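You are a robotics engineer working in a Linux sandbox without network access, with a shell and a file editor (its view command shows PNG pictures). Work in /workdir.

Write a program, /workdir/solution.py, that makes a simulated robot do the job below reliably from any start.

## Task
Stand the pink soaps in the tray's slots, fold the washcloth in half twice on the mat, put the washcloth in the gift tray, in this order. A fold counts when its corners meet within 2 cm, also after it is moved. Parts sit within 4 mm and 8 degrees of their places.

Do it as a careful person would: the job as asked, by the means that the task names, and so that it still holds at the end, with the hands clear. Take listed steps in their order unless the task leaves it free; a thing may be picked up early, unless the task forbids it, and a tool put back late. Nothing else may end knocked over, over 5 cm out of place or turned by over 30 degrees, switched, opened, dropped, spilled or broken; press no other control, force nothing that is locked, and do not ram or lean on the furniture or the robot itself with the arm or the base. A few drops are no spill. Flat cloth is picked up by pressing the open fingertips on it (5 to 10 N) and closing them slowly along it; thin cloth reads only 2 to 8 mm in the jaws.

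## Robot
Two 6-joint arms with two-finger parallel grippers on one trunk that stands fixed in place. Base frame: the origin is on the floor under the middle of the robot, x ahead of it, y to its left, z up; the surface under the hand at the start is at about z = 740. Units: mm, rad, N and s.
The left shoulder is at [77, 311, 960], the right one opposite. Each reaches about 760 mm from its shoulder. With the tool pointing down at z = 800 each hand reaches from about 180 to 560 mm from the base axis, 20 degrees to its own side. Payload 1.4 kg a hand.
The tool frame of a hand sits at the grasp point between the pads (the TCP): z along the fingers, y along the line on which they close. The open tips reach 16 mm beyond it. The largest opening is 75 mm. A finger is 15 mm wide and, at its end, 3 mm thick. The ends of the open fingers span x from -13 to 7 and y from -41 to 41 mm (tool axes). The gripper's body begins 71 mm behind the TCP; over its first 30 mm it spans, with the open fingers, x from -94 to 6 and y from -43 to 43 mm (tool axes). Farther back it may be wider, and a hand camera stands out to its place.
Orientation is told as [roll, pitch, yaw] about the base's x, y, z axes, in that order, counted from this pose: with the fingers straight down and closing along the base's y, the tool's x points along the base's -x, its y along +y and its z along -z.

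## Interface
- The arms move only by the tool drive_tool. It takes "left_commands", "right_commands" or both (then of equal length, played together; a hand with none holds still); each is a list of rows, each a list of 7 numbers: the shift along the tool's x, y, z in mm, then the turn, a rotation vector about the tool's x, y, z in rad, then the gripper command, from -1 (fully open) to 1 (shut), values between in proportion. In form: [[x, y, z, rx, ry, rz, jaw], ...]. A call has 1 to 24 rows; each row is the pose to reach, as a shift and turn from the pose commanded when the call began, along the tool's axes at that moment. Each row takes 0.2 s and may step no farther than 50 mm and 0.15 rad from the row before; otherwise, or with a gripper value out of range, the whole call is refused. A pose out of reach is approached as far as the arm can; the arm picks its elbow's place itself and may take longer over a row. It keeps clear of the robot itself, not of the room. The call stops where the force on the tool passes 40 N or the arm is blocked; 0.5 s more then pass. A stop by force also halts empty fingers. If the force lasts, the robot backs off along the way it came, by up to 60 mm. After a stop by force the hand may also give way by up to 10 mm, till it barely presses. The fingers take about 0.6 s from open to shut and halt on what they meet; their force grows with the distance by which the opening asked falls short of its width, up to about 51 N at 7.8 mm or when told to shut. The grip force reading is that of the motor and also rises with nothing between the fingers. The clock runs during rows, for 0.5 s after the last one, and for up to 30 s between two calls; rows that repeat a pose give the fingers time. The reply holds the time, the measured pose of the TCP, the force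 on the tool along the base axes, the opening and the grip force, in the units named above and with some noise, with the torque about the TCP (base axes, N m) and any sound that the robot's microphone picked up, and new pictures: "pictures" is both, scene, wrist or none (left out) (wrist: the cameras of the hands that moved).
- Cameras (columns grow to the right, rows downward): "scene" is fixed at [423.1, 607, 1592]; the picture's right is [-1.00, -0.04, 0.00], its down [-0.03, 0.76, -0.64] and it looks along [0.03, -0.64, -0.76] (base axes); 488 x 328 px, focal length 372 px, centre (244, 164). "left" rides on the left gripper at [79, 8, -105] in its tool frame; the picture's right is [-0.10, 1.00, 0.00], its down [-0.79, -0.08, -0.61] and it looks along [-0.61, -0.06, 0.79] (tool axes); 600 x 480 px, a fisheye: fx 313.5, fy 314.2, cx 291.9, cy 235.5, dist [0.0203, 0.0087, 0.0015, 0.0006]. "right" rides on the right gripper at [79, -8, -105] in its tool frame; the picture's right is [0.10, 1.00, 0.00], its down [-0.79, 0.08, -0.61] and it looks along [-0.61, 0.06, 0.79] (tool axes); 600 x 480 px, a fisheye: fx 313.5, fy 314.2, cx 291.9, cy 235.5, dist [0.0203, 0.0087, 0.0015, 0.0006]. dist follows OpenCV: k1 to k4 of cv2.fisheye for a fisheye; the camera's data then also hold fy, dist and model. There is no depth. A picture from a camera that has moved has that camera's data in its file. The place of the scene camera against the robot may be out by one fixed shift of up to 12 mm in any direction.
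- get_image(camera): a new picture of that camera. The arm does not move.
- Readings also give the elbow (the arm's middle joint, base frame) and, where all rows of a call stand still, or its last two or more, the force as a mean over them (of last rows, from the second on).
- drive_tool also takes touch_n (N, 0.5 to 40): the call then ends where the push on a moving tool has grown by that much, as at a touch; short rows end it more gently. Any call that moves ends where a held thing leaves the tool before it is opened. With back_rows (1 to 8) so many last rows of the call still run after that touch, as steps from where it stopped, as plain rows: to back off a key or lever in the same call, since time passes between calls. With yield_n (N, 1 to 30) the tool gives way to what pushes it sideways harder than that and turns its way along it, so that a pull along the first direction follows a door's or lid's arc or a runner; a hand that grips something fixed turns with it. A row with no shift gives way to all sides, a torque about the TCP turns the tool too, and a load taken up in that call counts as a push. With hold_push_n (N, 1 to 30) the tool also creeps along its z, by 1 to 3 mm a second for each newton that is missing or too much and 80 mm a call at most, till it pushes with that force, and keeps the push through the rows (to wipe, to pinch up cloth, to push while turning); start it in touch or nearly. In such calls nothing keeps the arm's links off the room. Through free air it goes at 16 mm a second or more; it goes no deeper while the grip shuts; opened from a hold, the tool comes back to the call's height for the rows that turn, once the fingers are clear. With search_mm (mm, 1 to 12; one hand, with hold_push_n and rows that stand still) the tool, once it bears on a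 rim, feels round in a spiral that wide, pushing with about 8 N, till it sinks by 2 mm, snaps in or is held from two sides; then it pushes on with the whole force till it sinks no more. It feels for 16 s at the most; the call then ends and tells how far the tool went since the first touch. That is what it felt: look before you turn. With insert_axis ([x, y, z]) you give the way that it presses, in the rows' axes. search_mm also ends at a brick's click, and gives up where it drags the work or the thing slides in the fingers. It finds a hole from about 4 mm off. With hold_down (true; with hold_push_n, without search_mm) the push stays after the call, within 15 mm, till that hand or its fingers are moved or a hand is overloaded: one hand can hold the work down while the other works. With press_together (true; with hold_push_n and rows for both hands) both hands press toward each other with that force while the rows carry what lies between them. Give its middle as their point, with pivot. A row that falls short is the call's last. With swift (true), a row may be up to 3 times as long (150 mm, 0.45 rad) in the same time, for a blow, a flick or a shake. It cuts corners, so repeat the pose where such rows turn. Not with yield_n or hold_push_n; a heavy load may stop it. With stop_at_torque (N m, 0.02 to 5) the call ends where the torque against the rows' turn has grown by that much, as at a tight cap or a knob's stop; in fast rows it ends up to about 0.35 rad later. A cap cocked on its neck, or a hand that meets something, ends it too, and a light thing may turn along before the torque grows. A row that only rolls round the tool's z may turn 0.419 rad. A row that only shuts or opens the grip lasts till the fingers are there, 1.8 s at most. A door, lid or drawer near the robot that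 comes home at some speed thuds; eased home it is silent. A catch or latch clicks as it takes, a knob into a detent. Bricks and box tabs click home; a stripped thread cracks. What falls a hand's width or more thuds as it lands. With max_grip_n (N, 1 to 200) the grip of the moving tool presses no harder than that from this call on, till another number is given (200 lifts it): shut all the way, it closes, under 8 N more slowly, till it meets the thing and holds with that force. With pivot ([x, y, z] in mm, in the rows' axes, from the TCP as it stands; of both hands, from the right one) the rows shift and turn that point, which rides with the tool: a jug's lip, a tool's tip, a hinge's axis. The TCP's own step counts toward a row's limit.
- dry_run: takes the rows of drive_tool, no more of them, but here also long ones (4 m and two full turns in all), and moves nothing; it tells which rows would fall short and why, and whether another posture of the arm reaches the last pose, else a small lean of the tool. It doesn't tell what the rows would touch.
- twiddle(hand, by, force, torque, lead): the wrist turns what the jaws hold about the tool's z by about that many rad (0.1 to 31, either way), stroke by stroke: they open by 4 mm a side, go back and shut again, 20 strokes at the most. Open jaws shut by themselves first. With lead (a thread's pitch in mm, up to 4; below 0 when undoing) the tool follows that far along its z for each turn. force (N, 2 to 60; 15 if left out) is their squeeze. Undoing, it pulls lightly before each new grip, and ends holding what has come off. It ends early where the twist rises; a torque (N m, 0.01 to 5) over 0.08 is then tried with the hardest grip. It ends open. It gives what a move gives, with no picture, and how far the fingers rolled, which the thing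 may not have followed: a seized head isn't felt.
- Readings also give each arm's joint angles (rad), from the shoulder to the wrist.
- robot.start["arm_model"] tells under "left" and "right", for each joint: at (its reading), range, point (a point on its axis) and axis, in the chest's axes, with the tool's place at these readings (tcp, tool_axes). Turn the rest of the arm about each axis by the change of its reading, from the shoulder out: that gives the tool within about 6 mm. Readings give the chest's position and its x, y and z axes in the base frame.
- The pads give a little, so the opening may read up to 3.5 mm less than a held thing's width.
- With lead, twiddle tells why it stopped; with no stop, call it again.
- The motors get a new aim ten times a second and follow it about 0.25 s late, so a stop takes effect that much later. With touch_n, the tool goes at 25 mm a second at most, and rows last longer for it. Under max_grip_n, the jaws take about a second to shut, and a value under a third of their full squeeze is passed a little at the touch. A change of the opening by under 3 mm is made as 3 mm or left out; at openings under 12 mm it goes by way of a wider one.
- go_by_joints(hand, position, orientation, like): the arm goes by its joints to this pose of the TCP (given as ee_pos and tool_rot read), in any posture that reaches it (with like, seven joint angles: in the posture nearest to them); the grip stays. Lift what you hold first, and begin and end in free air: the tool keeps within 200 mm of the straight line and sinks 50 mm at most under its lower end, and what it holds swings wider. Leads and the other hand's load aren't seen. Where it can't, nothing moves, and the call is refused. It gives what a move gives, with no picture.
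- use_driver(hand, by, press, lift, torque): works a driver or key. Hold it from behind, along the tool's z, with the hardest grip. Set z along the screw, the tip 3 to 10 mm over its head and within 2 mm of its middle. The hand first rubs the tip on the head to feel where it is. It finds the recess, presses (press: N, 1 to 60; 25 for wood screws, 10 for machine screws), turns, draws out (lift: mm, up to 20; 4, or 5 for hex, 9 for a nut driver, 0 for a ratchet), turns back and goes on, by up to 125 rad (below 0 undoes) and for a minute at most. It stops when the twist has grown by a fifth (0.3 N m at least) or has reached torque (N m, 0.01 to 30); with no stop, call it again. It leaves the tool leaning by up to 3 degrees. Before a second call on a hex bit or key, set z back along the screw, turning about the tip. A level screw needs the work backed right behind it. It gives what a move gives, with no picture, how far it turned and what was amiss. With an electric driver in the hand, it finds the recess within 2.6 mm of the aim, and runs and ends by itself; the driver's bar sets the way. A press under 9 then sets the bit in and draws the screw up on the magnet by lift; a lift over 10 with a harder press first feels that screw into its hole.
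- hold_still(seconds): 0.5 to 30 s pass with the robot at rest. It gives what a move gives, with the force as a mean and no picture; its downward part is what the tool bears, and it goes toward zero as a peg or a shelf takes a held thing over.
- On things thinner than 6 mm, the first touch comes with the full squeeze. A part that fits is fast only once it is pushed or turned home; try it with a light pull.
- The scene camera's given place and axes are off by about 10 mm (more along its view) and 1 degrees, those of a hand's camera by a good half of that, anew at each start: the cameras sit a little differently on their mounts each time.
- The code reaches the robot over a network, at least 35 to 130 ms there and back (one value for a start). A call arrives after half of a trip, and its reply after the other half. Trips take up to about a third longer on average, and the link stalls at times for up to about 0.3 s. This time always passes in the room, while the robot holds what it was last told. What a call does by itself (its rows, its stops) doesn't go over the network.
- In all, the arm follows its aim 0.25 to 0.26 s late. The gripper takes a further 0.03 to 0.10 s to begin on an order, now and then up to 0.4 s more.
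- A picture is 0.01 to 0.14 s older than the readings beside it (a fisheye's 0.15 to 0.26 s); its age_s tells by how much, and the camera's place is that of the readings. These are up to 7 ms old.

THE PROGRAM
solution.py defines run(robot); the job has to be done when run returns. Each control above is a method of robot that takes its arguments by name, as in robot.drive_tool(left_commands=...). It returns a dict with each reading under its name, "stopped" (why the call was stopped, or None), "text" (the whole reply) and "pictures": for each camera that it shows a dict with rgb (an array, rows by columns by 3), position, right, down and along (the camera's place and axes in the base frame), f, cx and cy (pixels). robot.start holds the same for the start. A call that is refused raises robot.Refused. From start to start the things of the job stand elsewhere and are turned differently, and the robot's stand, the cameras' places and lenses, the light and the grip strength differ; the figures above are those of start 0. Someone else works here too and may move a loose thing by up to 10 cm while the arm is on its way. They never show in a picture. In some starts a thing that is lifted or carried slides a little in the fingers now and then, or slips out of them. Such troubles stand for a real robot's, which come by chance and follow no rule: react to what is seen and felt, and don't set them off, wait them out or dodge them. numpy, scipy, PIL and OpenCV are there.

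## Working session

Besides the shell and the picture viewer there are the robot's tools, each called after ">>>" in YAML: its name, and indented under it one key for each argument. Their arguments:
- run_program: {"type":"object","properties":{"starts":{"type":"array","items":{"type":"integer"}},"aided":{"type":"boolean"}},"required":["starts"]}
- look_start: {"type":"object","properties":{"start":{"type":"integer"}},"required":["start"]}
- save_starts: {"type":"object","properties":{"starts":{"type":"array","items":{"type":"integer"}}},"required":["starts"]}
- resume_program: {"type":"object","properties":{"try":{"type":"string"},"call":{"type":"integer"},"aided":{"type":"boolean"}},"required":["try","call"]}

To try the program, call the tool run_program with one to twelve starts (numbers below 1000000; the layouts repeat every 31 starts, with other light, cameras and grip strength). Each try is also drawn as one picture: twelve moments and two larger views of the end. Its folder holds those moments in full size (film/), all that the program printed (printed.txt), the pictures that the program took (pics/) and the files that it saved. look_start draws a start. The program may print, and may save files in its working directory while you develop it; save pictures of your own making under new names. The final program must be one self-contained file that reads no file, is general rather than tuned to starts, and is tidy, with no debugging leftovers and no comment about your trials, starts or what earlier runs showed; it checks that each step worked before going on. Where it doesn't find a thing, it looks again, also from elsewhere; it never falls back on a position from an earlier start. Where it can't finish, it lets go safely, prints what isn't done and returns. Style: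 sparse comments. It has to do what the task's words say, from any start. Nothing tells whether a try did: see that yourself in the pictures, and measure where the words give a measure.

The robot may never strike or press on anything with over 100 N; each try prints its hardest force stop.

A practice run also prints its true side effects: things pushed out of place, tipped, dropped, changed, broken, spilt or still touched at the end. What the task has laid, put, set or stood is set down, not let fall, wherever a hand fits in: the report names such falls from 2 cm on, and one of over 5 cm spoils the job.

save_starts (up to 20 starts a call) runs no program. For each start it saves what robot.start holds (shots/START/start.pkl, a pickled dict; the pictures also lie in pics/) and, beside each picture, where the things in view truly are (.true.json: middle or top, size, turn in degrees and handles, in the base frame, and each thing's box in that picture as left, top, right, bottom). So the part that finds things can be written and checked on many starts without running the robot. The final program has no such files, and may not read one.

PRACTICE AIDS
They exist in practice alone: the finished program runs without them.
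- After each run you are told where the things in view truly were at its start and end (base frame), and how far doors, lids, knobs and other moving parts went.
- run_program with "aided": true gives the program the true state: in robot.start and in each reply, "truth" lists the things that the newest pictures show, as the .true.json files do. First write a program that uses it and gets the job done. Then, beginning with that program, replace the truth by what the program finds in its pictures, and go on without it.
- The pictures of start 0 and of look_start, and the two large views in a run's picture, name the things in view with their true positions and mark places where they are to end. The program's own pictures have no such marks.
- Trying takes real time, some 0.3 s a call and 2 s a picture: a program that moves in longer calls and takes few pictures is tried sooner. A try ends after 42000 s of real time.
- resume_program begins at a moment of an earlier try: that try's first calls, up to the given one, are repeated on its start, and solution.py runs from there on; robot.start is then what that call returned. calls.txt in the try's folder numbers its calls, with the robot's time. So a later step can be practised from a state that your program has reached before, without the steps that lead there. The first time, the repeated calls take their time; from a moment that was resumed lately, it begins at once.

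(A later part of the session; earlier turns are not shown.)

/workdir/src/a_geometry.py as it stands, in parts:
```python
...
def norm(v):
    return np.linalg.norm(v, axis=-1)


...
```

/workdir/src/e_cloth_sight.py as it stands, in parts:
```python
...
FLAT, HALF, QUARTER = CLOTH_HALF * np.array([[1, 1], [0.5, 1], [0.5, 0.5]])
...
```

View /workdir/out/a.png

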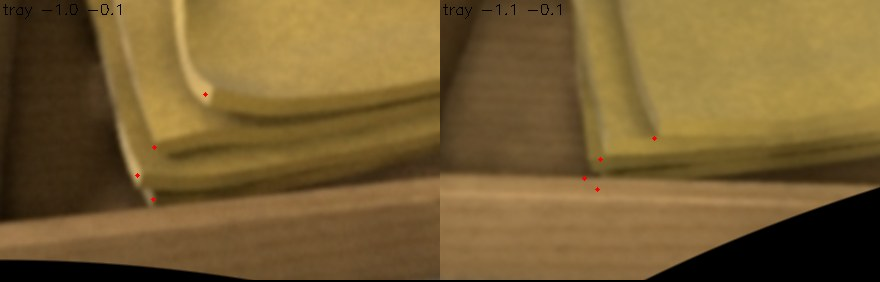

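```bash
cd /workdir && python3 - <<'EOF'
import glob,re,numpy as np
num=r'-?\d+\.?\d*'
np.set_printoptions(precision=0,suppress=True,linewidth=200)
for f in sorted(glob.glob('runs/07[35]*/log.txt')):
    where=''
    for l in open(f):
        if '] QUARTER' in l: where='mat '
        if '] IN TRAY' in l: where='tray'
        if '] HALF' in l: where=''
        if '  seen [' in l and where:
            a,b=l.split('seen')[1].split('true'); S=np.array(re.findall(num,a),float).reshape(-1,2); T=np.array(re.findall(num,b),float).reshape(-1,3)[:,:2]
            if len(T)<4: continue
            sp=lambda c:np.linalg.norm(c-c[:,None],axis=2).max()
            e=T[np.argmin(T[:,1])]
            print(f.split('/')[1].replace('_start','_'),where,'seen %.0f true %.0f'%(sp(S),sp(T)),'top err',S[0]-T[3],'bottom err',S[1]-T[0],'end err',S[3]-e,'side',S[2]-S[1],'true',(T[1:]-T[0]).astype(int).tolist())
EOF
```

```text
073_31 mat  seen 21 true 18 top err [ 0. -3.] bottom err [-2. -0.] end err [-1. -3.] side [-1. -8.] true [[-1, -3], [6, -17], [-1, -7]]
073_31 mat  seen 19 true 17 top err [-2. -2.] bottom err [-0. -0.] end err [-2. -2.] side [-5. -3.] true [[-1, -2], [6, -16], [-3, -3]]
073_31 mat  seen 19 true 17 top err [ 0. -4.] bottom err [-0. -0.] end err [-1. -2.] side [-4. -3.] true [[-1, -3], [6, -16], [-3, -2]]
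073_31 mat  seen 19 true 17 top err [ 0. -4.] bottom err [-0. -0.] end err [-1. -3.] side [-4. -3.] true [[-1, -3], [6, -15], [-3, -1]]
073_36 mat  seen 12 true 17 top err [-1. -3.] bottom err [-2.  2.] end err [-6.  1.] side [-1. -3.] true [[6, -6], [9, -8], [1, 7]]
073_36 tray seen 24 true 20 top err [-16.  19.] bottom err [-5. 17.] end err [-1.  1.] side [-4.  6.] true [[6, 5], [-5, 19], [9, 5]]
073_36 tray seen 21 true 28 top err [-18.  20.] bottom err [-6. 20.] end err [-10.   6.] side [-5.  4.] true [[4, 3], [-9, 20], [9, -1]]
073_51 mat  seen 18 true 19 top err [ 3. -3.] bottom err [ 3. -2.] end err [ 2. -3.] side [-1. -1.] true [[4, 3], [13, -5], [3, 11]]
073_51 mat  seen 19 true 19 top err [ 1. -4.] bottom err [ 3. -2.] end err [ 2. -4.] side [-2. -2.] true [[4, 0], [13, -8], [2, 7]]
073_51 mat  seen 20 true 18 top err [-0. -4.] bottom err [ 3. -2.] end err [-0. -5.] side [-2. -2.] true [[4, -3], [14, -11], [2, 3]]
075_34 mat  seen 12 true 16 top err [-2. -5.] bottom err [-2.  0.] end err [-1. -2.] side [-0. -2.] true [[5, -8], [6, -7], [6, 8]]
075_34 tray seen 18 true 19 top err [-5. -2.] bottom err [-10.   6.] end err [-6. -1.] side [  6. -10.] true [[1, -3], [6, 2], [7, 15]]
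075_34 tray seen 20 true 21 top err [-4.  1.] bottom err [-8.  8.] end err [-1.  1.] side [  5. -10.] true [[-1, -3], [5, 3], [5, 17]]
075_34 tray seen 16 true 15 top err [-4. -1.] bottom err [-7.  5.] end err [-2. -2.] side [  5. -10.] true [[0, -3], [0, -2], [-2, 12]]
075_37 mat  seen 12 true 14 top err [-1.  1.] bottom err [-2.  3.] end err [-3.  3.] side [-2. -5.] true [[-1, -4], [2, -4], [-2, 9]]
075_37 tray seen 17 true 17 top err [ 2. -0.] bottom err [3. 1.] end err [ 2. -1.] side [-6. -1.] true [[-1, -3], [-5, 1], [-8, 12]]
075_37 tray seen 17 true 17 top err [2. 0.] bottom err [5. 3.] end err [3. 0.] side [-6. -1.] true [[0, -2], [-4, 1], [-7, 13]]
075_37 tray seen 13 true 17 top err [0. 1.] bottom err [-2.  5.] end err [-4.  4.] side [-5.  8.] true [[0, -3], [-4, 1], [-8, 12]]
075_45 mat  seen 17 true 21 top err [ 1. -7.] bottom err [0. 2.] end err [ 2. -2.] side [  1. -11.] true [[-1, -7], [0, 3], [0, 14]]
075_45 mat  seen 12 true 14 top err [-2. -6.] bottom err [0. 2.] end err [-0. -4.] side [ -1. -12.] true [[-1, -7], [-2, -2], [-2, 7]]
075_45 tray seen 16 true 17 top err [0. 0.] bottom err [11.  4.] end err [2. 1.] side [-7. -4.] true [[8, -9], [7, -2], [12, 8]]
075_53 mat  seen 19 true 16 top err [-4. -2.] bottom err [-0.  3.] end err [-1.  0.] side [-4. -8.] true [[-2, -5], [3, -16], [0, -4]]
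075_53 mat  seen 12 true 12 top err [-4. -1.] bottom err [-0.  3.] end err [-1.  1.] side [-2. -6.] true [[-1, -4], [4, -8], [1, 4]]
075_53 tray seen 14 true 16 top err [2. 4.] bottom err [-2. 10.] end err [0. 5.] side [-1. -3.] true [[-3, 2], [1, -5], [-3, 10]]
```

```bash
cd /workdir; wc -l src/*.py
```

```text
   206 src/a_geometry.py
   499 src/b_vision.py
   541 src/c_robot.py
   421 src/d_soaps.py
   189 src/e_cloth_sight.py
   234 src/f_cloth_plan.py
   399 src/g_cloth.py
    20 src/h_main.py
  2509 total
```

```bash
cd /workdir; cat src/h_main.py; cat src/d_soaps.py
```

```text
# ---------------------------------------------------------------- the job

def run(robot):
    rig = Rig(robot)
    soaps = Soaps(rig)
    cloth = Washcloth(rig, soaps)
    try:
        Survey(rig).run()
        soaps.run()
        note('SOAPS DONE')  #dev
        cloth.run()
        note('CLOTH DONE', cloth_truth(rig))  #dev
        print("Done.")
    except (Trouble, robot.Refused) as trouble:
        note('TROUBLE', trouble)  #dev
        steps = ["standing the soaps in the slots", "folding the washcloth", "laying it in the tray"]
        print("Not done: %s (%s)." % (", ".join(steps[len(soaps.filled) == len(SLOT_YS):]), trouble))
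    for step in (soaps.stand_aside, rig.draw_back, lambda: rig.park(*rig.arms)):
        with contextlib.suppress(Trouble, robot.Refused):
            step()
# ---------------------------------------------------------------- planning the soaps' ways

HOVER = 60.0
SOAP_GRIP_N = 30
GRASP_KINDS = [(across, lean) for across in (0, 1) for lean in np.radians(np.arange(-50, 66, 5))]
STANDING_TWINS = rot_z(np.array([0, np.pi]))
LYING_TWINS = np.array([rot_y(a) @ twin for a in np.arange(4) * np.pi / 2 for twin in STANDING_TWINS])


def grasp_on_soap(across, lean):
    """The tool's pose in the soap's frame, with the fingers on its broad faces or across its width."""
    R = hand_turn(across * np.pi / 2, lean)
    return np.array([0, 0, 20.0]) - 9 * R[:, 2] * [1, 1, 0], R


def grasp_width(across):
    return 2 * SOAP_HALF[1 - across]


def slot_pose(tray, index):
    """Where a soap is when it stands in a slot."""
    return compose(tray, (np.array([SLOT_X, SLOT_YS[index], TRAY_FLOOR + SOAP_HALF[2]]), np.eye(3)))


def tray_box(tray):
    return Box(compose(tray, (UP * TRAY_HEIGHT / 2, np.eye(3))), [*TRAY_HALF, TRAY_HEIGHT / 2])


def grasp_costs(rig, arm, places, twins, grasp, width, things):
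    """How awkward a grasp is at each twin of each place of a soap."""
    p, R = np.array([place[0] for place in places]), np.array([place[1] for place in places])
    pose = compose((p[:, None], R[:, None] @ twins), grasp)
    low, high = (arm.joints(shifted(pose, z * UP)) for z in (0, HOVER))
    margin = np.minimum(joint_margin(low), joint_margin(high))
    costs, fine = np.full(margin.shape, np.inf), margin > 0.04
    if fine.any():
        things = [*things, rig.waiting(rig.other(arm))]
        centres, radii = arm.body(low[fine], width + 20, NO_LOAD)
        room = np.minimum(rig.room((centres + np.where(radii > 0, 0, 9)[:, None] * UP, radii), things),
                          rig.room(arm.body(high[fine], width + 20, NO_LOAD), things))
        cost = 0.6 * np.arccos(-grasp[1][2, 2]) ** 2 + 8 * np.maximum(0.3 - margin[fine], 0) + 0.4 * np.maximum(9 - room, 0)
        costs[fine] = np.where(room > 3, cost + width / 300, np.inf)
    return costs


def reach_costs(rig, trays):
    """How awkward the worst slot is to get at, for each of some poses of the tray."""
    slots = [slot_pose(tray, i) for tray in trays for i in range(len(SLOT_YS))]
    rims = [Box(tray_box(trays[0]).pose, [900, 900, TRAY_HEIGHT / 2])]
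    costs = [grasp_costs(rig, arm, slots, STANDING_TWINS, grasp_on_soap(*kind), grasp_width(kind[0]), rims).min(1) for arm in rig.arms for kind in GRASP_KINDS]
    return np.min(costs, axis=0).reshape(len(trays), -1).max(1)


def resting_places(mat, things):
    """Free, level places on the bench where a soap can be stood on its way."""
    places = []
    for x, y in itertools.product(np.arange(-130, 240, 35), np.arange(-400, 300, 35)):
        centre, edge = to_world(mat, [x, y, 0]), max(abs(x), abs(y)) - MAT_HALF
        if abs(edge) > 32 and all(thing.gap(at_height(centre, 750)) > 52 for thing in things):
            centre[2] = (MAT_Z if edge < 0 else TABLE_Z) + SOAP_HALF[2]
            places += [(centre, rot_z(yaw)) for yaw in np.arange(6) * np.pi / 6]
    return places


class Ways:
    """The easiest ways into one slot, straight or by standing a soap down and taking it anew."""

    def __init__(self, rig, slot, things):
        self.rig, self.things = rig, things
        self.places = [slot] + resting_places(rig.mat, things)
        self.grasps = [(arm, grasp_on_soap(*kind), grasp_width(kind[0])) for arm in rig.arms for kind in GRASP_KINDS]
        costs = np.array([grasp_costs(rig, arm, self.places, STANDING_TWINS, *rest, things).min(1) for arm, *rest in self.grasps])
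        self.from_place = np.r_[0.0, np.full(len(self.places) - 1, np.inf)]
        for _ in range(3):
            self.from_place[1:] = 2.0 + (costs[:, 1:] + (costs + self.from_place).min(1)[:, None]).min(0)
        self.from_grasp = (costs + self.from_place).min(1)

    def pick(self, soap, things, blocked):
        """The whole cost, the arm, the twin of the soap's pose, the grasp on that and its width. Poses like the blocked ones cost more."""
        twins = STANDING_TWINS if abs(soap[1][2, 1]) < 0.7 else LYING_TWINS
        costs = np.array([grasp_costs(self.rig, arm, [soap], twins, *rest, things)[0] for arm, *rest in self.grasps])
        costs += self.from_grasp[:, None]
        turns = soap[1] @ twins @ np.array([grasp[1] for _, grasp, _ in self.grasps])[:, None]
        for p, R in blocked:
            costs += 3 * (norm(p - soap[0]) < 60) * ((turns * R).sum((-1, -2)) > 2.3)
        index, twin = np.unravel_index(costs.argmin(), costs.shape)
        arm, grasp, width = self.grasps[index]
        return costs.min(), arm, (soap[0], soap[1] @ twins[twin]), grasp, width

    def place(self, arm, grasp, width):
        """Where to stand a soap that is held so, and whether that is the slot; None if nowhere."""
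        costs = grasp_costs(self.rig, arm, self.places, STANDING_TWINS, grasp, width, self.things) + np.minimum(self.from_place, 50)[:, None]
        index, twin = np.unravel_index(costs.argmin(), costs.shape)
        centre, R = self.places[index]
        return ((centre, R @ STANDING_TWINS[twin]), index == 0) if np.isfinite(costs.min()) else None


# ---------------------------------------------------------------- the soaps

SLOT_DEPTH = TRAY_HEIGHT - TRAY_FLOOR
# A soap stands either on its slot's floor or, wedged, well over this height above it.
SEATED = 5.5
SLOT_SEARCH = [(0, 0), (0, 0), (2.5, 0), (-2.5, 0), (0, 2), (0, -2), (5, 0), (-5, 0), (2.5, 2), (-2.5, -2), (2.5, -2), (-2.5, 2)]


class Soaps:
    """Stands the soaps in the tray's slots."""

    def __init__(self, rig):
        self.rig = rig
        self.tray, self.filled, self.loose, self.heaps = None, [], [], []
        self.held = self.grasp = self.pattern = self.scene = None
        self.blocked = []

    def run(self):
        surprises = 0
        self.take_stock()
        while len(self.filled) < len(SLOT_YS):
            try:
                self.advance()
                if len(self.filled) == len(SLOT_YS):
                    self.inspect_tray()
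            except Surprise as surprise:
                note('SURPRISE', surprise)  #dev
                surprises += 1
                if surprises > 14:
                    raise Trouble(str(surprise))
                self.take_stock()

    def things(self, without=None):
        soaps = [slot_pose(self.tray, i) for i in self.filled] + [soap for soap in self.loose if soap is not without]
        return [tray_box(self.tray)] + self.heaps + [Box(soap, SOAP_HALF) for soap in soaps]

    def inspect_tray(self):
        """Find the tray and which of its slots are filled; gives the views taken."""
        rig = self.rig
        rig.park(*rig.arms)
        self.scene = rig.scene_view()
        views = [self.scene]
        first = find_tray(views, self.tray, self.filled)
        spots = [pose[0] for pose in (first and first.pose, self.tray) if pose]
        for spot in spots + [to_world(rig.mat, [x, -290, 0]) for x in (0, 150, -100)]:
            close = rig.look(rig.right, at_height(spot, 765), 320, 3, 140)
            views += close
            fit = find_tray(close, self.tray, self.filled) if close else None
            keep_views('tray', views, fit and fit.pose)  #dev
            if fit:
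                snap_fit('tray', fit, 260, 1)  #dev
                self.tray = fit.pose
                covered = [i for i in range(len(SLOT_YS)) if self.slot_is_covered(close, i)]
                self.filled = [i for i in covered if i in self.filled or self.rise(self.slanting_view(i), i) < SEATED]
                note('tray', show_pose(self.tray), fit.support, fit.in_sight, self.filled)  #dev
                rig.park(*rig.arms)
                return views
        raise Trouble("the tray was not found")

    def check_tray(self):
        """Inspect the tray if the scene camera shows wood in other places than it did."""
        views, points = (self.scene, self.rig.scene_view()), Grid(self.tray[0], 220, 4).points(TABLE_Z + TRAY_HEIGHT / 2)
        clear = np.all([view.look_up(view.open * view.lit * (1 - view.yellow()), points) > 0.9 for view in views], axis=0)
        before, now = (view.look_up(view.wood(), points) for view in views)
        changed = ndimage.binary_opening(clear & (np.abs(now - before) > 0.7), iterations=1)
        note('  tray?', changed.sum(), (clear & (before > 0.5)).sum())  #dev
        if changed.sum() > 150:
            self.inspect_tray()

    def refit_tray(self, view, filled):
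        return Fit([view], functools.partial(tray_model, filled=filled), self.tray, [4, 4, 1.5, 0.005, 0.005, 0.02], (10, 6, 4, 3, 3))

    def confirm_tray(self, view):
        """The tray's pose as a close view shows it."""
        fit = self.refit_tray(view, self.filled)
        note('tray seen', diff(fit.pose, self.tray), fit.support, fit.in_sight)  #dev
        if fit.support < max(25, 0.25 * fit.in_sight):
            raise Surprise("the tray is no longer where it was")
        return fit.pose

    def slanting_view(self, slot):
        rig, soap = self.rig, slot_pose(self.tray, slot)
        arm = rig.nearer_arm(soap[0])
        side = at_height(unit(arm_base(arm.side)[:2] - soap[0][:2]), 1)
        return rig.look_from(arm, soap[0], unit(side), Box(soap, SOAP_HALF + 15).corners(), 815)

    def rise(self, view, slot):
        """How far from its proper height the soap in a slot stands; the slot's depth if it doesn't show in it."""
        home = slot_pose(self.refit_tray(view, self.filled + [slot]).pose, slot)
        fits = [Fit([view], soap_top_model, shifted(home, z * UP), [1, 0.7, 8, 0.02, 0.03, 0.02], (10, 7, 4, 3, 3), home[1]) for z in (0, SLOT_DEPTH / 2, SLOT_DEPTH)]
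        fit = max(fits, key=lambda fit: fit.support)
        keep_views('rise', [view], self.tray, self.filled, slot)  #dev
        note('  rise', slot, diff(fit.pose, home), [(round(f.pose[0][2] - home[0][2], 1), int(f.support), int(f.in_sight)) for f in fits])  #dev
        return abs(fit.pose[0][2] - home[0][2]) if fit.support >= 22 else SLOT_DEPTH

    def slot_is_covered(self, views, index):
        soap = slot_pose(self.tray, index)
        points = to_world(soap, np.array(list(itertools.product((-20, 0, 20), (-7, 7), (8, 22)))))[None]
        cover = hull(views, [soap_mask(view, norm(view.pose[0] - soap[0])) for view in views], points, 0.5).mean()
        note('  slot cover', index, cover)  #dev
        return cover > 0.65

    def take_stock(self):
        rig = self.rig
        views = self.inspect_tray()
        wanted = len(SLOT_YS) - len(self.filled) - (self.held is not None)
        outlooks = [(rig.left, -80, 270), (rig.left, 90, 260), (rig.left, 0, 60), (rig.right, 120, -60), (rig.right, -80, -200), (rig.left, 0, 420)]
        for count, (arm, x, y) in enumerate(outlooks):
            rig.park(rig.other(arm))
            views += rig.look(arm, to_world(rig.mat, [x, y, 20]), 330, 2, 110)
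            if count:
                self.loose = [soap for soap in find_soaps(views) if all(norm(soap[0] - slot_pose(self.tray, i)[0]) > 20 for i in self.filled)]
                if len(self.loose) >= wanted:
                    break
        keep_views('stock', views, self.tray, self.loose)  #dev
        self.heaps = [find_heap(views, [view.yellow() for view in views], 785),
                      find_heap(views, [without_holes(view.green() * view.open) for view in views], 772)]
        note('heaps', [int(h.mask.sum() * 25) for h in self.heaps])  #dev

    def advance(self):
        """Bring one soap into a slot, or a step nearer to it."""
        rig = self.rig
        if not self.loose and self.held is None:
            raise Surprise("no more soaps were found")
        if self.held is None and reach_costs(rig, [self.tray])[0] > 1.5:
            self.draw_tray_nearer()
        empty = [i for i in range(len(SLOT_YS)) if i not in self.filled]
        for slot in sorted(empty, key=lambda i: -norm(slot_pose(self.tray, i)[0] - arm_base(-1))):
            ways = Ways(rig, slot_pose(self.tray, slot), self.things())
            if self.held is not None:
                break
            picks = [ways.pick(soap, self.things(soap), self.blocked) for soap in self.loose]
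            best = int(np.argmin([pick[0] for pick in picks]))
            if np.isfinite(picks[best][0]):
                note('PICK slot', slot, picks[best][0], picks[best][1].name, show_pose(picks[best][2]), picks[best][4], np.degrees(np.arccos(-picks[best][3][1][2, 2])))  #dev
                self.loose.pop(best)
                self.take(*picks[best][1:])
                ways.things = self.things()
                break
        else:
            raise Trouble("no soap can be brought to the slots that are still empty")
        arm, width, in_hand = self.held
        target = ways.place(arm, inverse(in_hand), width) or ways.place(arm, self.grasp, width)
        if target is None:
            raise Trouble("there is nowhere to stand the soap that is held")
        note('PLACE', show_pose(target[0]), target[1])  #dev
        if target[1]:
            self.insert(target[0], slot)
        else:
            self.stand_down(target[0])

    def draw_tray_nearer(self):
        """Draw the tray by a wall, as little as it takes for the hands to reach all its slots."""
        rig, steps = self.rig, np.arange(-60, 61, 10)
        frame = np.r_[self.tray[0][:2], heading(self.tray[1][:, 0]), 1]
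        moves = np.array(list(itertools.product(steps, steps, np.radians([-20, -10, 0, 10, 20]), [0])))
        rims = placed(frame + moves, rim(TRAY_HALF, 30, 0)[0], TABLE_Z + 15)[..., :3]
        on_mat = np.maximum(MAT_HALF - np.abs(to_local(rig.mat, rims)[..., :2]).max(-1), 0).max(-1)
        trays = [(at_height(goal, self.tray[0][2]), rot_z(goal[2])) for goal in frame + moves]
        costs = reach_costs(rig, trays) + (norm(moves[:, :2]) / 40) ** 6 + np.abs(moves[:, 2]) + on_mat / 20
        room = rig.room((rims, 0), self.heaps + [Box(soap, SOAP_HALF) for soap in self.loose], floor=0)
        best = np.argmin(np.where(room > 5, costs, np.inf))
        x, y = TRAY_HALF - TRAY_WALL / 2
        walls = [(-x, 0, 0, 0)] + [(BED_X, side * y, 0, np.pi / 2) for side in (-1, 1)]
        tasks = [Task(arm, WALL_GRIP, *placed([frame, frame + moves[best]], [wall], TABLE_Z + 15)) for arm in rig.arms for wall in walls]
        plan = best_plan(rig, tasks, [task.cost() for task in tasks], lambda task: [task], self.things()[1:])
        note('DRAW TRAY', moves[best], costs[best], plan and plan[2])  #dev
        if plan and moves[best].any():
            arm = plan[1].arm
            start, end = zip(*fingers_at(plan[2][arm]))
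            rig.park(rig.other(arm))
            rig.swing({arm: arm.joints(shifted(start, HOVER * UP))}, {arm: WALL_GRIP.opening})
            self.confirm_tray(rig.view(arm))
            self.grip(arm, start, TRAY_WALL)
            rig.follow({arm: [end]}, 8)
            rig.stay([arm], 4, {arm: WALL_GRIP.opening})
            self.withdraw(arm, end)
            self.tray = trays[best]
            self.take_stock()

    def take(self, arm, soap, grasp, width):
        rig = self.rig
        rig.park(rig.other(arm))
        rig.swing({arm: arm.joints(shifted(compose(soap, grasp), HOVER * UP))}, {arm: width + 20})
        view = rig.view(arm)
        fit = fit_resting_soap([view], soap, 4, (14, 9, 6, 4, 3, 3))
        keep_views('hover', [view], soap)  #dev
        if fit is None or norm(fit.pose[0] - soap[0]) > 12:
            raise Surprise("a soap is no longer where it was")
        note('hover', diff(fit.pose, soap), fit.support, fit.in_sight, fit.cover)  #dev
        soap = fit.pose
        pose = compose(soap, grasp)
        self.grip(arm, pose, width)
        close = rig.view(arm)
        keep_views('closed', [close], arm.pose, soap, grasp)  #dev
        guess = Pattern(view, soap).follow(close, compose(arm.pose, self.squared(compose(inverse(arm.pose), soap), grasp)), arm.pose[1], turns=False)
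        fit = Fit([close.unmasked()], soap_model, guess, [0.7, 0.5, 0.7, 0.003, 0.004, 0.003], (4, 3, 3), arm.pose[1])
        note('in hand', diff(fit.pose, soap), fit.support)  #dev
        self.grasp, self.pattern = grasp, Pattern(close, fit.pose)
        self.hold(arm, width, compose(inverse(arm.pose), fit.pose))
        self.withdraw(arm, pose)
        self.check_grip()

    def grip(self, arm, pose, width):
        rig = self.rig
        rig.settle({arm: shifted(pose, 32 * UP)}, 1.5)
        if rig.miss(arm, pose) > 8 or not rig.follow({arm: [pose]}, 14) or arm.pose[0][2] > pose[0][2] + 9:
            self.blocked.append(pose)
            self.withdraw(arm, pose)
            raise Surprise("the fingers met something on their way down")
        rig.stay([arm], 6, {arm: [0] * 6}, max_grip_n=SOAP_GRIP_N)
        note('gripped', arm.width, diff(arm.pose, pose))  #dev
        if abs(arm.width - width + 1) > 4:
            rig.stay([arm], 3, {arm: min(arm.width + 20, FULL_OPENING)})
            self.withdraw(arm, pose)
            raise Surprise("the fingers missed what they were to take")

    @staticmethod
    def squared(in_hand, grasp):
        """A soap's pose in the hand once the fingers have centred it and turned it to their faces."""
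        ideal = inverse(grasp)[1]
        return in_hand[0] * [1, 0, 1], rot_y(rotvec(in_hand[1] @ ideal.T)[1]) @ ideal

    def hold(self, arm, width, in_hand):
        self.held, arm.load = (arm, width, in_hand), Box(in_hand, SOAP_HALF).corners()

    def withdraw(self, arm, pose):
        self.rig.follow({arm: [shifted(pose, HOVER * UP)]}, 18, pushes={arm: np.zeros(3)})

    def check_grip(self):
        arm, width, _ = self.held
        if abs(arm.width - width + 1) > 4:
            self.held, arm.load = None, NO_LOAD
            self.rig.stay([arm], 3, {arm: FULL_OPENING})
            raise Surprise("a soap slipped out of the fingers")

    def measure_held(self):
        """Look at the soap in the hand; gives the view."""
        self.check_grip()
        arm, width, in_hand = self.held
        view = self.rig.view(arm)
        keep_views('over', [view], arm.pose, in_hand, self.tray)  #dev
        self.hold(arm, width, compose(inverse(arm.pose), self.pattern.follow(view, compose(arm.pose, in_hand), arm.pose[1])))
        return view

    def hover_over(self, target):
        """Carry the soap over a place and look at both."""
        arm, _, in_hand = self.held
        self.rig.swing({arm: arm.joints(shifted(compose(target, inverse(in_hand)), HOVER * UP))})
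        return self.measure_held()

    def let_go(self, pose):
        arm, width, _ = self.held
        self.rig.stay([arm], 4, {arm: width + 14}, {arm: np.zeros(3)})
        self.held, arm.load = None, NO_LOAD
        self.withdraw(arm, pose)

    def stand_down(self, target):
        rig, arm = self.rig, self.held[0]
        view = self.hover_over(target)
        around = Grid(target[0], 30, 3).points(TABLE_Z + 2)
        if view.look_up((1 - view.plain()) * view.lit * view.open, around).mean() > 0.2:
            raise Surprise("something lies where a soap was to be stood")
        pose = compose(target, inverse(self.held[2]))
        rig.follow({arm: [shifted(pose, 10 * UP)]}, 18)
        rig.follow({arm: [pose]}, 6, pushes={arm: -2.5 * UP})
        soap = compose(arm.pose, self.held[2])
        note('stood', diff(soap, target))  #dev
        self.let_go(pose)
        self.loose.append((at_height(soap[0], target[0][2]), rot_z(heading(soap[1][:, 0]))))

    def stand_aside(self):
        """Stand a soap that is still held on a free place."""
        if self.held is not None:
            arm, width, in_hand = self.held
            places = resting_places(self.rig.mat, self.things())
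            costs = grasp_costs(self.rig, arm, places, STANDING_TWINS, inverse(in_hand), width, self.things())
            index, twin = np.unravel_index(costs.argmin(), costs.shape)
            if np.isfinite(costs.min()):
                self.stand_down((places[index][0], places[index][1] @ STANDING_TWINS[twin]))

    def insert(self, target, slot):
        rig, (arm, width, _) = self.rig, self.held
        for offset in SLOT_SEARCH:
            tray = self.confirm_tray(self.hover_over(target))
            place = compose(compose(tray, compose(inverse(self.tray), target)), (np.array([*offset, 0.0]), np.eye(3)))
            in_hand = self.held[2]
            pose = compose(place, inverse(in_hand))
            if not self.lower_into_slot(arm, pose):
                self.withdraw(arm, pose)
                continue
            self.check_grip()
            self.let_go(pose)
            rise = self.rise(rig.view(arm), slot)
            if rise >= SEATED:
                rise = min(rise, self.rise(self.slanting_view(slot), slot))
            if rise < SEATED:
                self.filled.append(slot)
                return
            note('SITS HIGH')  #dev
            pose = shifted(pose, rise * UP)
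            rig.park(rig.other(arm))
            rig.swing({arm: arm.joints(shifted(pose, HOVER * UP))}, {arm: width + 20})
            self.grip(arm, pose, width)
            self.hold(arm, width, in_hand)
            self.withdraw(arm, pose)
            break
        self.stand_aside()
        raise Surprise("a soap does not go into its slot")

    def lower_into_slot(self, arm, pose):
        """Whether the soap gets past the slot's rim and down to its floor."""
        rig = self.rig
        rig.settle({arm: shifted(pose, (SLOT_DEPTH + 5) * UP)}, 0.7, 4)
        if rig.miss(arm, pose) > 8:
            return False
        for height, push, slack in ((SLOT_DEPTH - 12, 0, 6.5), (0, 3, 5)):
            went = rig.follow({arm: [shifted(pose, height * UP)]}, 6, pushes={arm: -push * UP})
            note('seated' if push else 'entering', arm.pose[0] - pose[0], arm.force)  #dev
            if not went or arm.pose[0][2] > pose[0][2] + height + slack:
                return False
        return True
```

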